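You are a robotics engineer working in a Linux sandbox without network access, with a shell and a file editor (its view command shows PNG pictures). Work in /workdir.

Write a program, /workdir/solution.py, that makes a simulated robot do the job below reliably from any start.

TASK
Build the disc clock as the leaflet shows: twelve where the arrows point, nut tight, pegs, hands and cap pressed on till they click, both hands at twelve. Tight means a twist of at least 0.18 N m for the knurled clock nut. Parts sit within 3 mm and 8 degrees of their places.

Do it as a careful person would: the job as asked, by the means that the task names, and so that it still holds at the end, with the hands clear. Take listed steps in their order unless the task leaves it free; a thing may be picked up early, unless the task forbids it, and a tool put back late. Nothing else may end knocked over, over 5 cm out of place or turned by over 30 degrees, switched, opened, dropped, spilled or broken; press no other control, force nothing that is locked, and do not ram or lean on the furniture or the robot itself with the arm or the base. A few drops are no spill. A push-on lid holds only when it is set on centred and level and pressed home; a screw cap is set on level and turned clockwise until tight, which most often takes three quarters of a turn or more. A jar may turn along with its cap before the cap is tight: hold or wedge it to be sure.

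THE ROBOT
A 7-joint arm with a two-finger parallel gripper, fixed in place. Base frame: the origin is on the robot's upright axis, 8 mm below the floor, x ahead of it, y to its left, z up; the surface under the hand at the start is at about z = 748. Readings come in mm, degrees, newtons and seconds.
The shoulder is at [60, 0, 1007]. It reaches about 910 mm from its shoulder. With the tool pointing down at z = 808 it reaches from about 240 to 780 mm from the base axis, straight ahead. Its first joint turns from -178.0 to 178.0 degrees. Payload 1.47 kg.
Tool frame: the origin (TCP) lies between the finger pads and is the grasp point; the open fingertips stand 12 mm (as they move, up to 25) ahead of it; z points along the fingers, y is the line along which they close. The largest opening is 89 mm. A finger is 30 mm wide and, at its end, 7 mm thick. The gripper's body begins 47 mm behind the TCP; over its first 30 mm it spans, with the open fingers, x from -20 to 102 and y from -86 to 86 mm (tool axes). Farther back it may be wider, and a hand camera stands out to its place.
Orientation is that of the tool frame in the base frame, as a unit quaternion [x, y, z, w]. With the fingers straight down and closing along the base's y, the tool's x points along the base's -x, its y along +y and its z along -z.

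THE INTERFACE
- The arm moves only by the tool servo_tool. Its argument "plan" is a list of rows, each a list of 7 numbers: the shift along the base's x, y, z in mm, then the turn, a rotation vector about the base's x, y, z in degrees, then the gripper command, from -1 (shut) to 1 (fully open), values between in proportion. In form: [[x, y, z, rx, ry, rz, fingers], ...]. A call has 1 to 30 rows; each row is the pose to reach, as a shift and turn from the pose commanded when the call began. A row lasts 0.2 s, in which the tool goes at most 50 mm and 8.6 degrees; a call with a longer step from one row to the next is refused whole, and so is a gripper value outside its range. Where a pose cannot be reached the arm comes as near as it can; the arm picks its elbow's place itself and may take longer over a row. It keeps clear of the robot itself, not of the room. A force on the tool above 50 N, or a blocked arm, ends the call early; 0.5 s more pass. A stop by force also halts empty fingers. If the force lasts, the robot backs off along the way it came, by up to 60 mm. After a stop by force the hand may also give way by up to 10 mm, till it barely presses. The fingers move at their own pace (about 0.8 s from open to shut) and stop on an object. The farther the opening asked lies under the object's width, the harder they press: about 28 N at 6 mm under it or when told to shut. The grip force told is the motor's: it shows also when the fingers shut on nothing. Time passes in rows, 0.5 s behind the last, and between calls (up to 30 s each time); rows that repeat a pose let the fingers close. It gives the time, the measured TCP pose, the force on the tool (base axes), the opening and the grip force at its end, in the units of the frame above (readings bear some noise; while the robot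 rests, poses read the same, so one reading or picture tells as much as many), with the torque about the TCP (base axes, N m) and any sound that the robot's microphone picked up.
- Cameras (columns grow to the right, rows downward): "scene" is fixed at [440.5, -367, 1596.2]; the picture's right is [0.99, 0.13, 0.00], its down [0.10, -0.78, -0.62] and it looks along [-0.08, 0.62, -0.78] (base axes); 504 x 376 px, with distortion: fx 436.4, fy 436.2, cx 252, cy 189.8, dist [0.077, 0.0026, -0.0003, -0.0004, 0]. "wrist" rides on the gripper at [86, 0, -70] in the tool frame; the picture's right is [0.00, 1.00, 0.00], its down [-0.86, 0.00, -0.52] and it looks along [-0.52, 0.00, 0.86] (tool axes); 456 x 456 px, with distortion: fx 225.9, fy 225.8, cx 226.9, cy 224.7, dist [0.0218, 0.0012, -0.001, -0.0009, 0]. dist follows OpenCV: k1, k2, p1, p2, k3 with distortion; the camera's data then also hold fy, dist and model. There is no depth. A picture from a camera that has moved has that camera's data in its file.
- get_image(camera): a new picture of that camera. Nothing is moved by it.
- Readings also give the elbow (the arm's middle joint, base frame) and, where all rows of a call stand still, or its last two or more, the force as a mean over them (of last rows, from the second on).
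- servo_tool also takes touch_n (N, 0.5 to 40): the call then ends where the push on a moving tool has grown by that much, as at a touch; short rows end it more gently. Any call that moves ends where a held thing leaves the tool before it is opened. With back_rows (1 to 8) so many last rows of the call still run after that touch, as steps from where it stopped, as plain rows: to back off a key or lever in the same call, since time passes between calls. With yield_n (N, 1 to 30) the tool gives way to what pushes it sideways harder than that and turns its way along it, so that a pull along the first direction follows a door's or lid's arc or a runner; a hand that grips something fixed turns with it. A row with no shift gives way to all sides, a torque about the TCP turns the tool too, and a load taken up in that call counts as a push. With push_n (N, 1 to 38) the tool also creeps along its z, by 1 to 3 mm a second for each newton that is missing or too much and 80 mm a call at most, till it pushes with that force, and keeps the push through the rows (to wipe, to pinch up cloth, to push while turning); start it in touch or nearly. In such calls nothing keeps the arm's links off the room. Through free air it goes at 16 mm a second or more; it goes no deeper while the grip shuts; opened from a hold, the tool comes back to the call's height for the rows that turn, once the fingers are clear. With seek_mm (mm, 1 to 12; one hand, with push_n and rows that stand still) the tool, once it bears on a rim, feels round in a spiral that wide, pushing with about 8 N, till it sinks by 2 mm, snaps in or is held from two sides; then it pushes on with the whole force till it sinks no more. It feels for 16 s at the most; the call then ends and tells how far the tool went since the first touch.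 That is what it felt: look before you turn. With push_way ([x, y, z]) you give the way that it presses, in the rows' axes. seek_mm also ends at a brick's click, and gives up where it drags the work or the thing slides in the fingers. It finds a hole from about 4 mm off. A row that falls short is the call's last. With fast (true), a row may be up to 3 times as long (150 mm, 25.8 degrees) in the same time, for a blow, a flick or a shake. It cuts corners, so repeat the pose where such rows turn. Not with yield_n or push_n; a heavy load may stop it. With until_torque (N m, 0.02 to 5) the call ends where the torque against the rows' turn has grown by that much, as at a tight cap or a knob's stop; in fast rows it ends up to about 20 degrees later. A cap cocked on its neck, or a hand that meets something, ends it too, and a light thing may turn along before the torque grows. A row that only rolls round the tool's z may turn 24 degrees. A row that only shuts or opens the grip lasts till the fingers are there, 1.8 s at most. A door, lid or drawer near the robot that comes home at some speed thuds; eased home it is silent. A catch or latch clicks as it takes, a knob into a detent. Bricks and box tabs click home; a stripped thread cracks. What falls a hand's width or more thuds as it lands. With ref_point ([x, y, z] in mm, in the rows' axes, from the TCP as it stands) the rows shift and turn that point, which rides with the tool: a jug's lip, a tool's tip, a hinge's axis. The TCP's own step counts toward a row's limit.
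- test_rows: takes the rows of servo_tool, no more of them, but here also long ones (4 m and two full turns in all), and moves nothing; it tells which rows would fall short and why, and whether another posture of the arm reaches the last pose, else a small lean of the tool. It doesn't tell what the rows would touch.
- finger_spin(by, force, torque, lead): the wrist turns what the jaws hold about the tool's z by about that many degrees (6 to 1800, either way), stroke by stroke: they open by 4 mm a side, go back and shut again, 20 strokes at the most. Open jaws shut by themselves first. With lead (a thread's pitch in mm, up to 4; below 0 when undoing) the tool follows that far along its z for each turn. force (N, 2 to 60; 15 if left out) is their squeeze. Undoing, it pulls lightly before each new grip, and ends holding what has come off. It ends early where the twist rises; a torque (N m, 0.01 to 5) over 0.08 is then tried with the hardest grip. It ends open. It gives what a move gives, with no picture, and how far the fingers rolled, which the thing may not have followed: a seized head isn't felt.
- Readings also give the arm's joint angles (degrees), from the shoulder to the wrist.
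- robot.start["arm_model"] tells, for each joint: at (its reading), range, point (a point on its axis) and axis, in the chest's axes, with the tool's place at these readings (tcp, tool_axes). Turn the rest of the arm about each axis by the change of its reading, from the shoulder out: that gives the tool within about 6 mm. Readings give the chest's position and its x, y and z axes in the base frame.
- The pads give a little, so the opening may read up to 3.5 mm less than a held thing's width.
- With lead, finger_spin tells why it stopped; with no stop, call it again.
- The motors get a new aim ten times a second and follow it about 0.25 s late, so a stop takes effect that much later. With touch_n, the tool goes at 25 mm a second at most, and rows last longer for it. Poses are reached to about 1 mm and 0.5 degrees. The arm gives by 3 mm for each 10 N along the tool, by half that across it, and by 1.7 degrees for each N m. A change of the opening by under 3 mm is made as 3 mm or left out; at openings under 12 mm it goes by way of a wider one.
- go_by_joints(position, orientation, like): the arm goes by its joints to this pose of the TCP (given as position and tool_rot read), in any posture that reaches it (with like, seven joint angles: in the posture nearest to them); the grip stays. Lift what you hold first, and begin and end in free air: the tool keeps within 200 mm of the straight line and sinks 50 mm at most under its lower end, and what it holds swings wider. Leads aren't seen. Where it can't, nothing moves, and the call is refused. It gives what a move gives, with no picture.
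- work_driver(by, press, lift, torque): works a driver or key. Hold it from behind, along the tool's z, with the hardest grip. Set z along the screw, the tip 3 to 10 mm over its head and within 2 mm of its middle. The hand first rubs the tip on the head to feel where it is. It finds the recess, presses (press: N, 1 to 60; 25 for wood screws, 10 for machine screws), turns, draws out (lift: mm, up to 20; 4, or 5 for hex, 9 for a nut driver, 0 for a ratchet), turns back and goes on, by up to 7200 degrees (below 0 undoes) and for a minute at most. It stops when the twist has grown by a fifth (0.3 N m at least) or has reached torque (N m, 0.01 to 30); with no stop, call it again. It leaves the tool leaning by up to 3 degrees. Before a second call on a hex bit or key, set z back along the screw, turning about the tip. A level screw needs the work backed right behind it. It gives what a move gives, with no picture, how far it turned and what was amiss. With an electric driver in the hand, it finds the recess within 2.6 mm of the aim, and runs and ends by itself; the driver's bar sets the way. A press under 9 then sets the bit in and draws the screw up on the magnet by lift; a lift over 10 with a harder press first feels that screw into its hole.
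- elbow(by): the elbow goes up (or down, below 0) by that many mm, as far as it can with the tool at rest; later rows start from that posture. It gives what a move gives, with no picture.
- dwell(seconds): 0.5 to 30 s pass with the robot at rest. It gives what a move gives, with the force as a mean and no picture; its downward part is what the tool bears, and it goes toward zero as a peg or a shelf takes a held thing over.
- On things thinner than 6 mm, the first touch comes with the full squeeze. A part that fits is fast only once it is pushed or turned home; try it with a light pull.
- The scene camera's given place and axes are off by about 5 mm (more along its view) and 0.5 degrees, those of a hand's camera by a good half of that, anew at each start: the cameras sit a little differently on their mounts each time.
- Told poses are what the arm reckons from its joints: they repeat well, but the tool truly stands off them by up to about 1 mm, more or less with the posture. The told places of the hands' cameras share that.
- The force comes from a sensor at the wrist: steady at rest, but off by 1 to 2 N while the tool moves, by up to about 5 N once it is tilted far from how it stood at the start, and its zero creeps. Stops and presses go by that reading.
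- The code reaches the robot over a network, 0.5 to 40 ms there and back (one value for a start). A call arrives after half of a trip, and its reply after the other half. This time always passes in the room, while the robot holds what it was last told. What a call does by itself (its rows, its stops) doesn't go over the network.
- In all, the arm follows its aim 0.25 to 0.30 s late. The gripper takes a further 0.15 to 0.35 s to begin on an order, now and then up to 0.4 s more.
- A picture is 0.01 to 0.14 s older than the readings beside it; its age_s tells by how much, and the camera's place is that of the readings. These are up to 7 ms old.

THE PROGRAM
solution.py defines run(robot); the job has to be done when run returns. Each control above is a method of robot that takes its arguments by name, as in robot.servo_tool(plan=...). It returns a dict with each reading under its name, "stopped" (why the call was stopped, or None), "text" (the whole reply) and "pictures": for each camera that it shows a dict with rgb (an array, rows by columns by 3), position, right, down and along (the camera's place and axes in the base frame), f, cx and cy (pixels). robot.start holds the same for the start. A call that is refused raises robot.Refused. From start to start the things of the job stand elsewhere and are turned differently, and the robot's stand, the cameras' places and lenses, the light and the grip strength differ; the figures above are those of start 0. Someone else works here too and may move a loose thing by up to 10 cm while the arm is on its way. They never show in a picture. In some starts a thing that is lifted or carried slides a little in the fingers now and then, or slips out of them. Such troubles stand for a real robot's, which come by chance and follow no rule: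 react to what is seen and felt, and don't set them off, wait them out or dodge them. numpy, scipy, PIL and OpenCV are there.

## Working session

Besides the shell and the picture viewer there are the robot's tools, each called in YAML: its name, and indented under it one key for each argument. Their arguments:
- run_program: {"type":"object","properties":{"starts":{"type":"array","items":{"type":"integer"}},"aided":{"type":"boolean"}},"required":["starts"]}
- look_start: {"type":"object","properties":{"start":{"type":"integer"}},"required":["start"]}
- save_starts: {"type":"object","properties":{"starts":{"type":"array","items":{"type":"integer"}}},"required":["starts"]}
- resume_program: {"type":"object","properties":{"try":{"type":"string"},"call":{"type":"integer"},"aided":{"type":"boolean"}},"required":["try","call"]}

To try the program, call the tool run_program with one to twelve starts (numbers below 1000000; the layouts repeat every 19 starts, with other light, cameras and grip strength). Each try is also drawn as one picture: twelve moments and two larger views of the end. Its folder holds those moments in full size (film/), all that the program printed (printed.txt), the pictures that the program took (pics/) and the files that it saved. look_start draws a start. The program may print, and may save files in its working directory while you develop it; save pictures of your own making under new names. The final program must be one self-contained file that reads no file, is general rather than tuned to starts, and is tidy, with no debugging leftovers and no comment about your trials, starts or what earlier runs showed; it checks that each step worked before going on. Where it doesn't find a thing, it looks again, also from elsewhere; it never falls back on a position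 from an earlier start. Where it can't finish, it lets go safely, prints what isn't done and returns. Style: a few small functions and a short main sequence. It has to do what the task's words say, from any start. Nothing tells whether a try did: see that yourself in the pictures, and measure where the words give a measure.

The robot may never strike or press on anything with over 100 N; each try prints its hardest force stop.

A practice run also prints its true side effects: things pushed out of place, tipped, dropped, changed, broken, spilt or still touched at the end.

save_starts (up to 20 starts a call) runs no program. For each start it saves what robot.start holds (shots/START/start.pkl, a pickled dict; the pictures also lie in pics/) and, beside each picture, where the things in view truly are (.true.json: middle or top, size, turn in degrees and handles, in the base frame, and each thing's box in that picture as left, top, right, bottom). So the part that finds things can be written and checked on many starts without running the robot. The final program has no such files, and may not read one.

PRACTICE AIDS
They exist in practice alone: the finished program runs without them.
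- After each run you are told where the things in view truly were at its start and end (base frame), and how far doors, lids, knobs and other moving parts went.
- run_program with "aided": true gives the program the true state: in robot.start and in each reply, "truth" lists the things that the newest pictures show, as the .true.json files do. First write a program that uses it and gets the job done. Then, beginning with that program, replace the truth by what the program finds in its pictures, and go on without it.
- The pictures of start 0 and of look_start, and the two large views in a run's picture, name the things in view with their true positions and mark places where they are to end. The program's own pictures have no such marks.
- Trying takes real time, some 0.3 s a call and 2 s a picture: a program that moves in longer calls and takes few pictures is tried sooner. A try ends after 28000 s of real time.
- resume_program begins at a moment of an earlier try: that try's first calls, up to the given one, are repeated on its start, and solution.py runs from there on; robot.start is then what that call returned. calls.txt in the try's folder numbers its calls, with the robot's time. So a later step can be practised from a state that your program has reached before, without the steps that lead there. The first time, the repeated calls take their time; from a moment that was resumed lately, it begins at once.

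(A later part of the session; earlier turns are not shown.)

View /workdir/v/a.png

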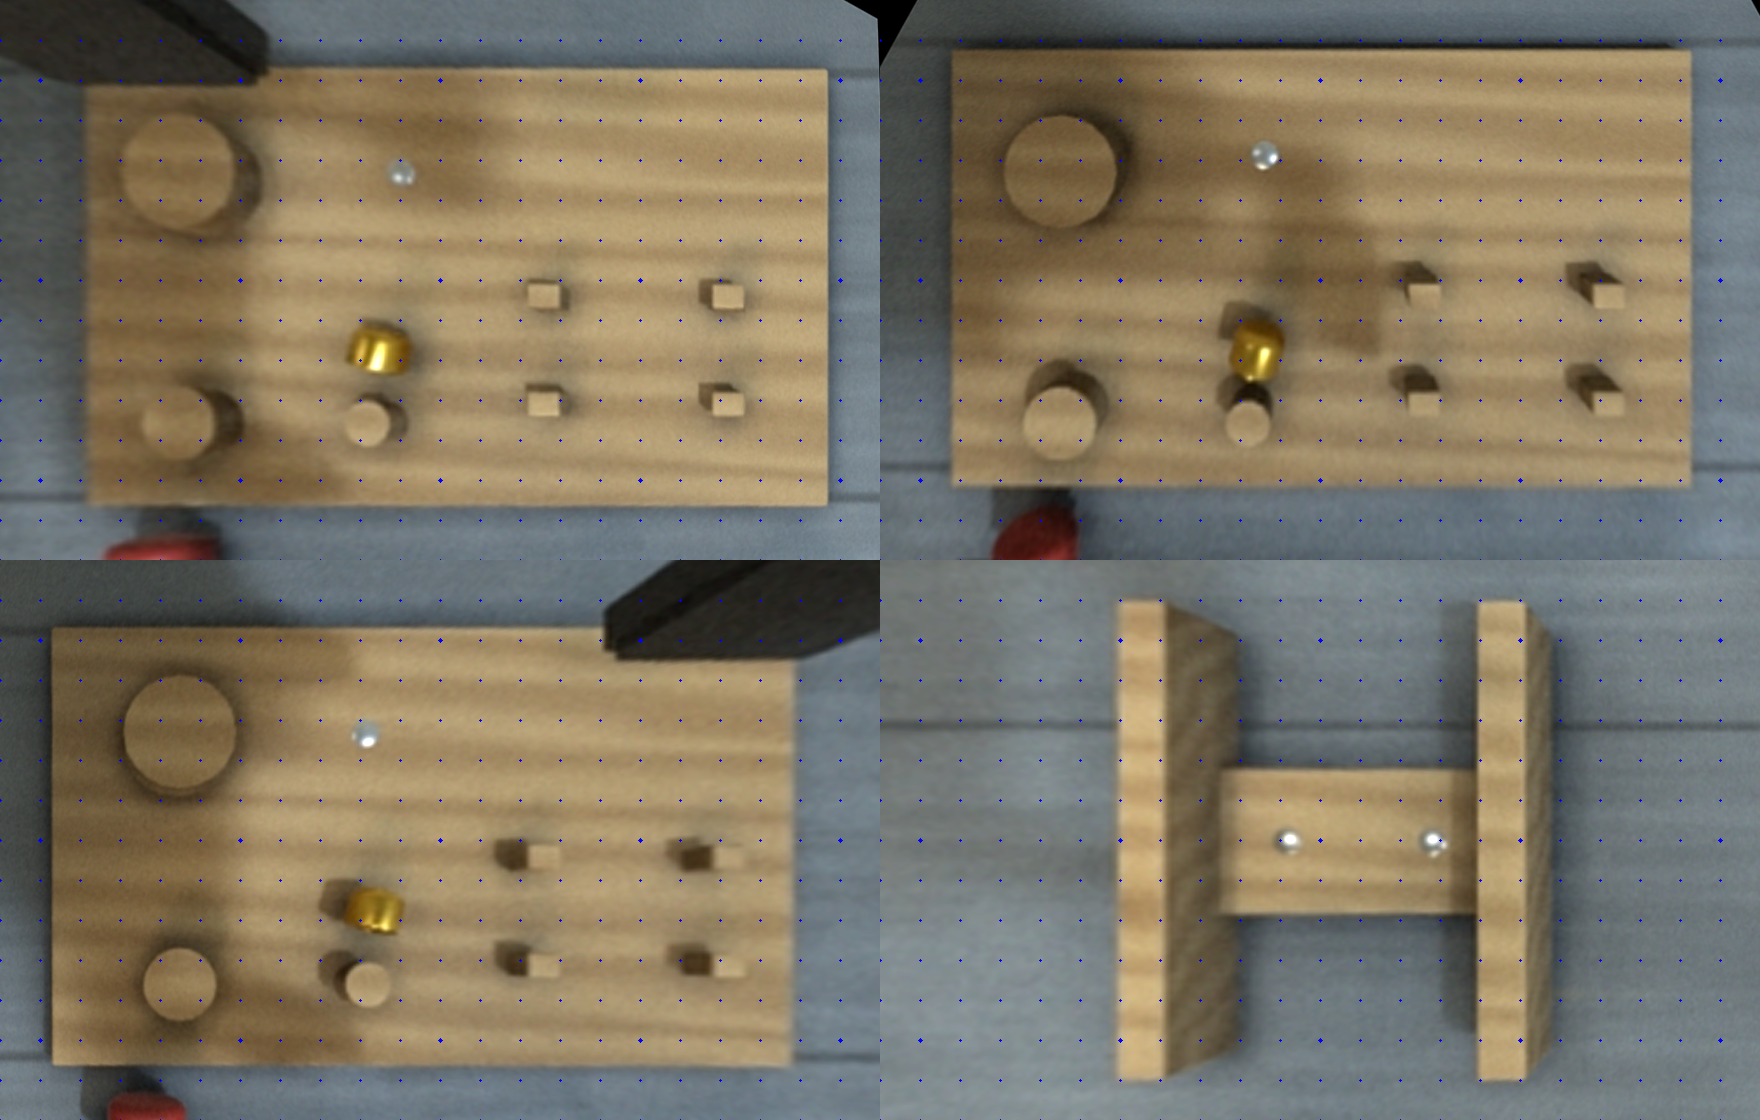

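```bash
cd /workdir; ls; wc -l src/*.py dev/*.py
```

```text
L
cal0.pkl
cal0.py
cal1.py
data
dev
kit.py
log.txt
mk.py
mont.py
pics
runs
shots
solution.py
src
start0
t_common.py
t_survey.py
tab.py
v
vt.py
   89 src/10_geometry.py
   50 src/20_kit.py
  192 src/30_vision.py
   98 src/40_arm.py
   32 dev/base.py
   28 dev/e1.py
   13 dev/e2.py
   34 dev/e3.py
   36 dev/kin.py
   27 dev/spy.py
   39 dev/x0.py
   27 dev/x1.py
   19 dev/x2.py
    8 dev/x3.py
  692 total
```

```bash
cd /workdir; cat src/10_geometry.py src/20_kit.py
```

```text
"""Builds the disc clock: face, centre disc, nut, red pegs, brown pegs, hour hand, minute hand, cap.

Lengths are in mm and angles in degrees. A pose is a 4 x 4 matrix. A part's frame has its origin at
the foot of its axis, z up that axis and, for the face and the hands, x toward twelve.
"""
from dataclasses import dataclass
from itertools import product

import cv2
import numpy as np
from numpy.linalg import inv, norm
from scipy import ndimage
from scipy.spatial.transform import Rotation

UP = np.array([0.0, 0.0, 1.0])


class Trouble(Exception):
    """A step did not work out."""


# ---------------------------------------------------------------- geometry

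def pose(at=(0, 0, 0), turn=(0, 0, 0)):
    result = np.eye(4)
    result[:3, :3] = cv2.Rodrigues(np.radians(np.array(turn, float)))[0]
    result[:3, 3] = at
    return result


def shifted(x=0, y=0, z=0):
    return pose((x, y, z))


def turned(x=0, y=0, z=0):
    return pose(turn=(x, y, z))


def placed(frame, at):
    """The frame's orientation at another position."""
    result = frame.copy()
    result[:3, 3] = at
    return result


def apply(frame, points):
    return np.asarray(points, float) @ frame[:3, :3].T + frame[:3, 3]


def step_between(start, end):
    """Shift and rotation vector, in base axes, that lead from one pose to another."""
    turn = Rotation.from_matrix(end[:3, :3] @ start[:3, :3].T).as_rotvec(degrees=True)
    return np.r_[end[:3, 3] - start[:3, 3], turn]


def bearing(vector):
    return np.degrees(np.arctan2(vector[1], vector[0]))


def tilt_of(frame):
    return np.degrees(np.arccos(np.clip(frame[2, 2], -1, 1)))


def wrapped(angle):
    return (angle + 180) % 360 - 180


def lattice(xs, ys, zs):
    return np.stack(np.meshgrid(xs, ys, zs), -1).reshape(-1, 3).astype(float)


def circle(radius, z, count=24):
    angles = np.linspace(0, 2 * np.pi, count, endpoint=False)
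    return np.c_[radius * np.cos(angles), radius * np.sin(angles), np.full(count, z)]


def lathe(*rings):
    return np.vstack([circle(radius, z) for radius, z in rings])


def block(length, width, height):
    return lattice([-length / 2, length / 2], [-width / 2, width / 2], [0, height])


def blade(stations, heights):
    """A shape that is mirrored about y = 0, from (x, half width) pairs."""
    return np.vstack([lattice(x, [-half, half], heights) for x, half in stations])


# ---------------------------------------------------------------- the kit

@dataclass(eq=False)
class Shape:
    name: str
    colour: str
    pieces: list            # convex pieces, each given by its corners
    radius: float = 0       # of the round side that the fingers hold
    band: tuple = (0, 0)    # from where to where that side reaches along the axis
    length: float = 0       # of a hand, from its axis to its point

    def __post_init__(self):
        self.corners = np.vstack(self.pieces)
        self.height = self.corners[:, 2].max()
        self.middle = np.array([0.33 * self.length, 0, 0.45 * sum(self.band)])


@dataclass(eq=False)
class Part:
    shape: Shape
    pose: np.ndarray

    @property
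    def middle(self):
        return apply(self.pose, self.shape.middle)


STEM, HUB = lathe((3.4, 0), (4, 0.8), (4, 6)), lathe((8, 0), (8, 7))
RED_PEG = Shape("red peg", "red", [STEM, lathe((10, 6), (10, 16.5), (8.8, 18))], 10, (6, 17))
BROWN_PEG = Shape("brown peg", "brown", [STEM, lathe((7, 6), (7, 16.5), (5.8, 18))], 7, (6, 17))
DISC = Shape("centre disc", "brown", [lathe((25, 0), (25, 6))], 25, (0, 6))
NUT = Shape("nut", "brass", [lathe((13, 0), (13, 8))], 13, (0, 8))
CAP = Shape("cap", "brass", [lathe((6.5, 0), (6.5, 7.5), (5.8, 9.2), (4.2, 10))], 6.5, (0, 9))
HOUR_HAND = Shape("hour hand", "blue", [HUB, blade([(0, 6.2), (39, 4.2), (48, 0)], [0, 4])], 8, (0, 7), 48)
MINUTE_HAND = Shape("minute hand", "green", [HUB, blade([(0, 4.7), (63, 3.2), (72, 0)], [0, 4])], 8, (0, 7), 72)
SMALL_PARTS = [DISC, NUT, RED_PEG, BROWN_PEG, HOUR_HAND, MINUTE_HAND, CAP]

FACE = Shape("face", "wood", [np.vstack([circle(100, 0, 90), circle(100, 15, 90)])], 100, (0, 15))
HOLES = circle(83, FACE.height, 12)
DIAL = Shape("face", "dark", [circle(4.7, 0) + hole for hole in HOLES])
RAILS = Shape("face's rest", "wood", [block(130, 130, 25)])

JIG = Shape("jig", "wood", [block(150, 150, 30)])
MOVEMENT = Shape("movement", "dark", [block(55, 55, 38), lathe((4, 38), (4, 81))])
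ARROWS = Shape("arrows", "light", [blade(outline, 38) + [0, side, 0] for side in (-17.2, 17.2) for outline in
                                   ([(-16.5, 2.8), (9, 2.8)], [(6.5, 7.8), (22.5, 0)])])
PEG_BOARD = Shape("peg board", "wood", [block(146, 196, 12)])
TRAY = Shape("tray", "wood", [block(115, 195, 6)])
```

```bash
cd /workdir; cat src/30_vision.py src/40_arm.py
```

```text
# ---------------------------------------------------------------- seeing

@dataclass
class Camera:
    mount: np.ndarray       # the true camera frame within the told one
    wood: np.ndarray        # the chroma that the kit's wood has in this light


class View:
    """A wrist picture, with where it was taken from."""

    def __init__(self, camera, picture, fingers=()):
        self.camera, self.lens = camera, picture
        self.rgb = cv2.GaussianBlur(picture["rgb"].astype(np.float32), (0, 0), 0.7)
        self.told = pose(picture["position"])
        self.told[:3, :3] = np.transpose([picture["right"], picture["down"], picture["along"]])
        self.chroma = -np.diff(np.log(self.rgb + 4))
        self.maps = {}
        self.open = np.pad(np.ones(np.subtract(self.rgb.shape[:2], 6), np.float32), 3)
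        for finger in fingers:
            outline = cv2.convexHull(self.pixels(finger).astype(np.int32))
            cv2.fillConvexPoly(self.open, outline, 0)

    @property
    def frame(self):
        return self.told @ self.camera.mount

    def pixels(self, points):
        lens, local = self.lens, apply(inv(self.frame), points)
        x, y = np.moveaxis(local[..., :2] / np.maximum(local[..., 2:], 10), -1, 0)
        k1, k2, p1, p2, k3 = lens["dist"]
        r = np.minimum(x * x + y * y, 4)
        gain = 1 + r * (k1 + r * (k2 + r * k3))
        return np.stack([lens["f"] * (x * gain + 2 * p1 * x * y + p2 * (r + 2 * x * x)) + lens["cx"],
                         lens["fy"] * (y * gain + 2 * p2 * x * y + p1 * (r + 2 * y * y)) + lens["cy"]], -1)

    def likeness(self, colour):
        """A map from -1 to 1 that is positive where the picture has that colour."""
        if colour not in self.maps:
            self.maps[colour] = np.clip(self.measure(colour), -1, 1).astype(np.float32)
        return self.maps[colour]

    def measure(self, colour):
        if colour in ("dark", "light"):
            kind = cv2.MORPH_BLACKHAT if colour == "dark" else cv2.MORPH_TOPHAT
            return cv2.morphologyEx(np.log(self.rgb[..., 1] + 4), kind, np.ones((23, 23))) / 0.2 - 2
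        red, yellow = np.moveaxis(self.chroma - self.camera.wood, -1, 0)
        ruddy = red - 0.6 * yellow      # zero for wood and for grey things, lit or shaded
        if colour == "brown":
            other = ndimage.binary_opening((ruddy > 0.42) | (yellow < -0.5), iterations=2)
            return np.where(ndimage.binary_dilation(other, iterations=4), -1, (ruddy - 0.085) / 0.07)
        return {"red": (ruddy - 0.38) / 0.2,
                "green": np.minimum(-ruddy - 0.2, -red - 0.25) / 0.15,
                "blue": (-yellow - 0.48) / 0.12,
                "brass": (yellow - 0.3) / 0.15,
                "wood": np.minimum(yellow + 0.15, 0.2 - abs(ruddy)) / 0.1}[colour]

    def shows(self, colour, points):
        """The likeness at these points in space; 0 where they are out of sight."""
        return sample(self.likeness(colour) * self.open, self.pixels(points))


def sample(image, pixels):
    grid = pixels.astype(np.float32)
    if grid.ndim == 2:
        return cv2.remap(image, grid[None], None, cv2.INTER_LINEAR)[0]
    return cv2.remap(image, grid, None, cv2.INTER_LINEAR)


def level_grid(centre, half, pitch):
    steps = np.arange(-half, half + pitch / 2, pitch)
    return lattice(steps, steps, 0).reshape(len(steps), -1, 3) + centre


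def outline(shape, where, view):
    """Points in space on the shape's silhouette, and its outward normals in the picture."""
    hulls = []
    for piece in shape.pieces:
        corners = apply(where, piece)
        pixels = view.pixels(corners)
        order = cv2.convexHull(pixels.astype(np.float32), returnPoints=False)[:, 0]
        order = np.r_[order, order[0]]
        edges = np.diff(pixels[order], axis=0)
        lengths = norm(edges, axis=1) + 1e-9
        normals = edges[:, ::-1] * [1, -1] / lengths[:, None]
        run = np.r_[0, np.cumsum(lengths)]
        marks = np.arange(0, run[-1], max(2, run[-1] / 150))
        points = np.transpose([np.interp(marks, run, axis) for axis in corners[order].T])
        hulls.append((points, normals[np.searchsorted(run, marks, "right") - 1],
                      normals, (normals * pixels[order[:-1]]).sum(1)))
    points, normals = (np.vstack([hull[k] for hull in hulls]) for k in (0, 1))
    just_outside = view.pixels(points) + normals
    keep = sample(view.open, just_outside) > 0.99
    for _, _, sides, offsets in hulls:
        keep &= (just_outside @ sides.T - offsets).max(1) > 0
    return points[keep], normals[keep]


def edge_offsets(view, colour, pixels, normals, reach):
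    """How far along each normal the colour ends, in pixels, and how clearly it does."""
    steps = np.arange(-reach - 2, reach + 2.1, 0.5)
    profile = sample(view.likeness(colour), pixels[:, None] + steps[:, None] * normals[:, None])
    total = np.cumsum(profile, 1)
    clarity = np.clip(np.minimum(total.max(1), total.max(1) - total[:, -1]) / 2, 0, 1)
    rough = steps[total.argmax(1)] + 0.25
    across = rough[:, None] + np.arange(-2.25, 2.3, 0.5)
    colours = sample(view.rgb, pixels[:, None] + across[..., None] * normals[:, None])
    contrast = colours[:, :1] - colours[:, -1:]
    cover = ((colours - colours[:, -1:]) * contrast).sum(2) / ((contrast ** 2).sum(2) + 1e-6)
    return rough + np.clip(np.clip(cover, 0, 1).sum(1) / 2 - 2.5, -1, 1), clarity


def edge_equations(shape, where, view, reach, visible):
    """Silhouette points, how fast each crosses its edge as it moves, its offset and its clarity."""
    points, normals = outline(shape, where, view)
    if visible:
        keep = visible(points, view.frame[:3, 3])
        points, normals = points[keep], normals[keep]
    if not len(points):
        return points, points, np.zeros(0), np.zeros(0)
    pixels = view.pixels(points[:, None] + np.vstack([np.zeros(3), 0.1 * np.eye(3)]))
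    slopes = ((pixels[:, 1:] - pixels[:, :1]) * normals[:, None]).sum(2) / 0.1
    return (points, slopes) + edge_offsets(view, shape.colour, pixels[:, 0], normals, reach)


def motion_rows(frame, points, slopes):
    """How the edges move with a small shift and turn along the frame's axes."""
    slopes = slopes @ frame[:3, :3]
    return np.c_[slopes, np.radians(np.cross(apply(inv(frame), points), slopes))]


def fit(shape, where, views, loose, reaches=(6, 4, 3, 2, 2), axes=np.eye(4), visible=None, calibrate=False):
    """Moves a shape till its silhouette lies on the pictures' edges; gives the pose and the share that does.

    loose tells how far the first guess may be off along and about the axes. With calibrate, the camera's
    seat on its mount is solved for as well.
    """
    stiffness = 1 / np.maximum(np.r_[loose, np.multiply(calibrate, [4, 4, 4, 0.5, 0.5, 0.5])], 1e-4) ** 2
    moved, match = np.zeros(12), 0
    for reach in reaches:
        pivot = placed(axes, apply(where, shape.middle))
        found = [edge_equations(shape, where, view, reach, visible) for view in views]
        rows = np.vstack([np.c_[motion_rows(pivot, *edges[:2]), -motion_rows(view.frame, *edges[:2])]
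                          for view, edges in zip(views, found)])
        offsets, clarity = (np.concatenate([edges[k] for edges in found]) for k in (2, 3))
        if len(offsets) < 8:
            return where, 0
        change = np.zeros(12)
        for scale in (reach, reach / 2, reach / 4):
            weighted = rows.T * clarity / (1 + ((offsets - rows @ change) / scale) ** 2)
            change = np.linalg.solve(weighted @ rows + np.diag(stiffness), weighted @ offsets - stiffness * moved)
        moved += change
        where = pivot @ pose(change[:3], change[3:6]) @ inv(pivot) @ where
        if calibrate:
            views[0].camera.mount = views[0].camera.mount @ pose(change[6:9], change[9:])
        match = np.mean(clarity * np.exp(-(offsets - rows @ change) ** 2))
    return where, match


def patches(mask, grid):
    """The connected patches of a mask over a level grid, each as its points."""
    labels, _ = ndimage.label(mask)
    return [grid[window][labels[window] == k + 1] for k, window in enumerate(ndimage.find_objects(labels))]


def wooden_things(views, centre):
    """Middle, sides (the shorter first) and the shorter side's bearing of every large wooden patch."""
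    grid = level_grid(centre, 800, 2)
    for view in views:
        wood = ndimage.binary_opening(view.shows("wood", grid) > 0, iterations=2)
        for patch in patches(wood, grid):
            middle, sides, angle = cv2.minAreaRect(patch[:, :2].astype(np.float32))
            if min(sides) > 80:
                yield np.r_[middle, centre[2]], np.sort(sides), angle + 90 * (sides[0] > sides[1]), view


def best_fit(shape, guesses, views, loose, reaches):
    fits = [fit(shape, guess, views, loose, reaches) for guess in guesses]
    return max(fits, key=lambda result: result[1], default=(None, 0))


def toward_twelve(face, views):
    """Turns the face's frame so that x points at the widest of its four numerals."""
    def ink(frame, patch):
        return np.mean([np.maximum(view.shows("dark", apply(frame, patch)), 0) for view in views])

    frames = [face @ turned(z=angle) for angle in range(0, 360, 30)]
    numeral = lattice(range(46, 66), range(-10, 11), FACE.height)
    first = max(range(3), key=lambda k: sum(ink(frame, numeral) for frame in frames[k::3]))
    return max(frames[first::3], key=lambda frame: ink(frame, lattice(range(42, 70), range(-15, 16), FACE.height)))


# ---------------------------------------------------------------- the arm

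WIDEST = 89


def tip_of(opening):
    """How far the fingertips stand ahead of the TCP."""
    return np.sqrt(55 ** 2 - (opening / 2 - 9) ** 2) - 30


def pointing(yaw, lean=0):
    """Fingers down, the camera on the side given by yaw; lean swings the fingers toward that side."""
    return turned(z=yaw) @ turned(y=-lean) @ turned(x=180)


class Arm:
    def __init__(self, robot):
        self.robot, self.reading, self.opening = robot, robot.start, WIDEST
        self.model = {key: np.array(value) for key, value in robot.start["arm_model"].items()}
        points = np.vstack([self.model["point"], self.model["tcp"]]) + robot.start["chest position"]
        self.shoulder, self.links = points[0], np.diff(points, axis=0)

    @property
    def pose(self):
        return pose(self.reading["position"], Rotation.from_quat(self.reading["tool_rot"]).as_rotvec(degrees=True))

    @property
    def joints(self):
        return np.array(self.reading["joint angles"])

    def chain(self, joints):
        """The joints' places and axes, and the tool's pose."""
        turn, points, axes = np.eye(3), [self.shoulder], []
        for axis, link, angle in zip(self.model["axis"], self.links, np.radians(joints - self.model["at"])):
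            axes.append(turn @ axis)
            turn = turn @ cv2.Rodrigues(axis * angle)[0]
            points.append(points[-1] + turn @ link)
        tool = pose(points.pop())
        tool[:3, :3] = turn @ self.model["tool_axes"].T
        return np.array(points), np.array(axes), tool

    def solve(self, target, joints):
        """A posture near the given one that reaches the target with the elbow up, or None."""
        low, high = (self.model["range"] + [10, -10]).T
        for attempt in range(40):
            points, axes, tool = self.chain(joints)
            error = np.r_[(target - tool)[:3, 3] / 300, cv2.Rodrigues(target[:3, :3] @ tool[:3, :3].T)[0][:, 0]]
            slopes = np.vstack([np.cross(axes, tool[:3, 3] - points).T / 300, axes.T])
            slopes[:, 2] = 0
            if norm(error) < 0.002 and attempt:
                return joints
            step = np.degrees(slopes.T @ np.linalg.solve(slopes @ slopes.T + 0.001 * np.eye(6), error))
            joints = np.clip(joints + step / max(1, abs(step).max() / 25), low, high)
            joints[2] = 0
        return None

    def postures(self, target):
        """All the postures found for a pose, the handiest first."""
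        found = []
        for fifth, sixth in ((0, 50), (0, -40), (70, 70), (-70, 70)):
            guess = np.array([bearing(apply(target, [0, 0, -250]) - self.shoulder), 10, 0, 125, fifth, sixth, 0])
            rest = inv(self.chain(guess)[2]) @ target
            guess[6] = bearing([rest[0, 0] + rest[1, 1], rest[1, 0] - rest[0, 1]])
            found.append(self.solve(target, guess))
        return sorted((joints for joints in found if joints is not None), key=lambda joints: norm(joints[4:] - [0, 60, 0]))

    def call(self, control, **arguments):
        self.reading = getattr(self.robot, control)(**arguments)
        return self.reading

    def move(self, *targets, opening=None, step=45, rest=0, **options):
        """Goes straight through the targets; the jaws go along to the opening, or to one for each target."""
        start = self.pose
        path = [(start, self.opening)]
        for target, width in zip(targets, np.broadcast_to(self.opening if opening is None else opening, len(targets))):
            origin, before = path[-1]
            way = step_between(origin, target)
            count = int(max(norm(way[:3]) / step, norm(way[3:]) / 8)) + 1
            path += [(placed(turned(*way[3:] * share) @ origin, origin[:3, 3] + way[:3] * share),
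                      before + (width - before) * share) for share in np.arange(1, count + 1) / count]
        path = path[1:] + path[-1:] * rest
        for first in range(0, len(path), 22):
            batch = path[first:first + 22]
            plan = [[*step_between(start, target).tolist(), float(2 * width / WIDEST - 1)] for target, width in batch]
            start, self.opening = batch[-1]
            if self.call("servo_tool", plan=plan, **options)["stopped"]:
                break
        return self.reading

    def jump(self, target, joints):
        self.call("go_by_joints", position=target[:3, 3].tolist(), like=joints.tolist(),
                  orientation=Rotation.from_matrix(target[:3, :3]).as_quat().tolist())

    def grip(self, opening):
        self.opening = opening
        return self.call("servo_tool", plan=[[0] * 6 + [float(2 * opening / WIDEST - 1)]] * 3)["width"]
```

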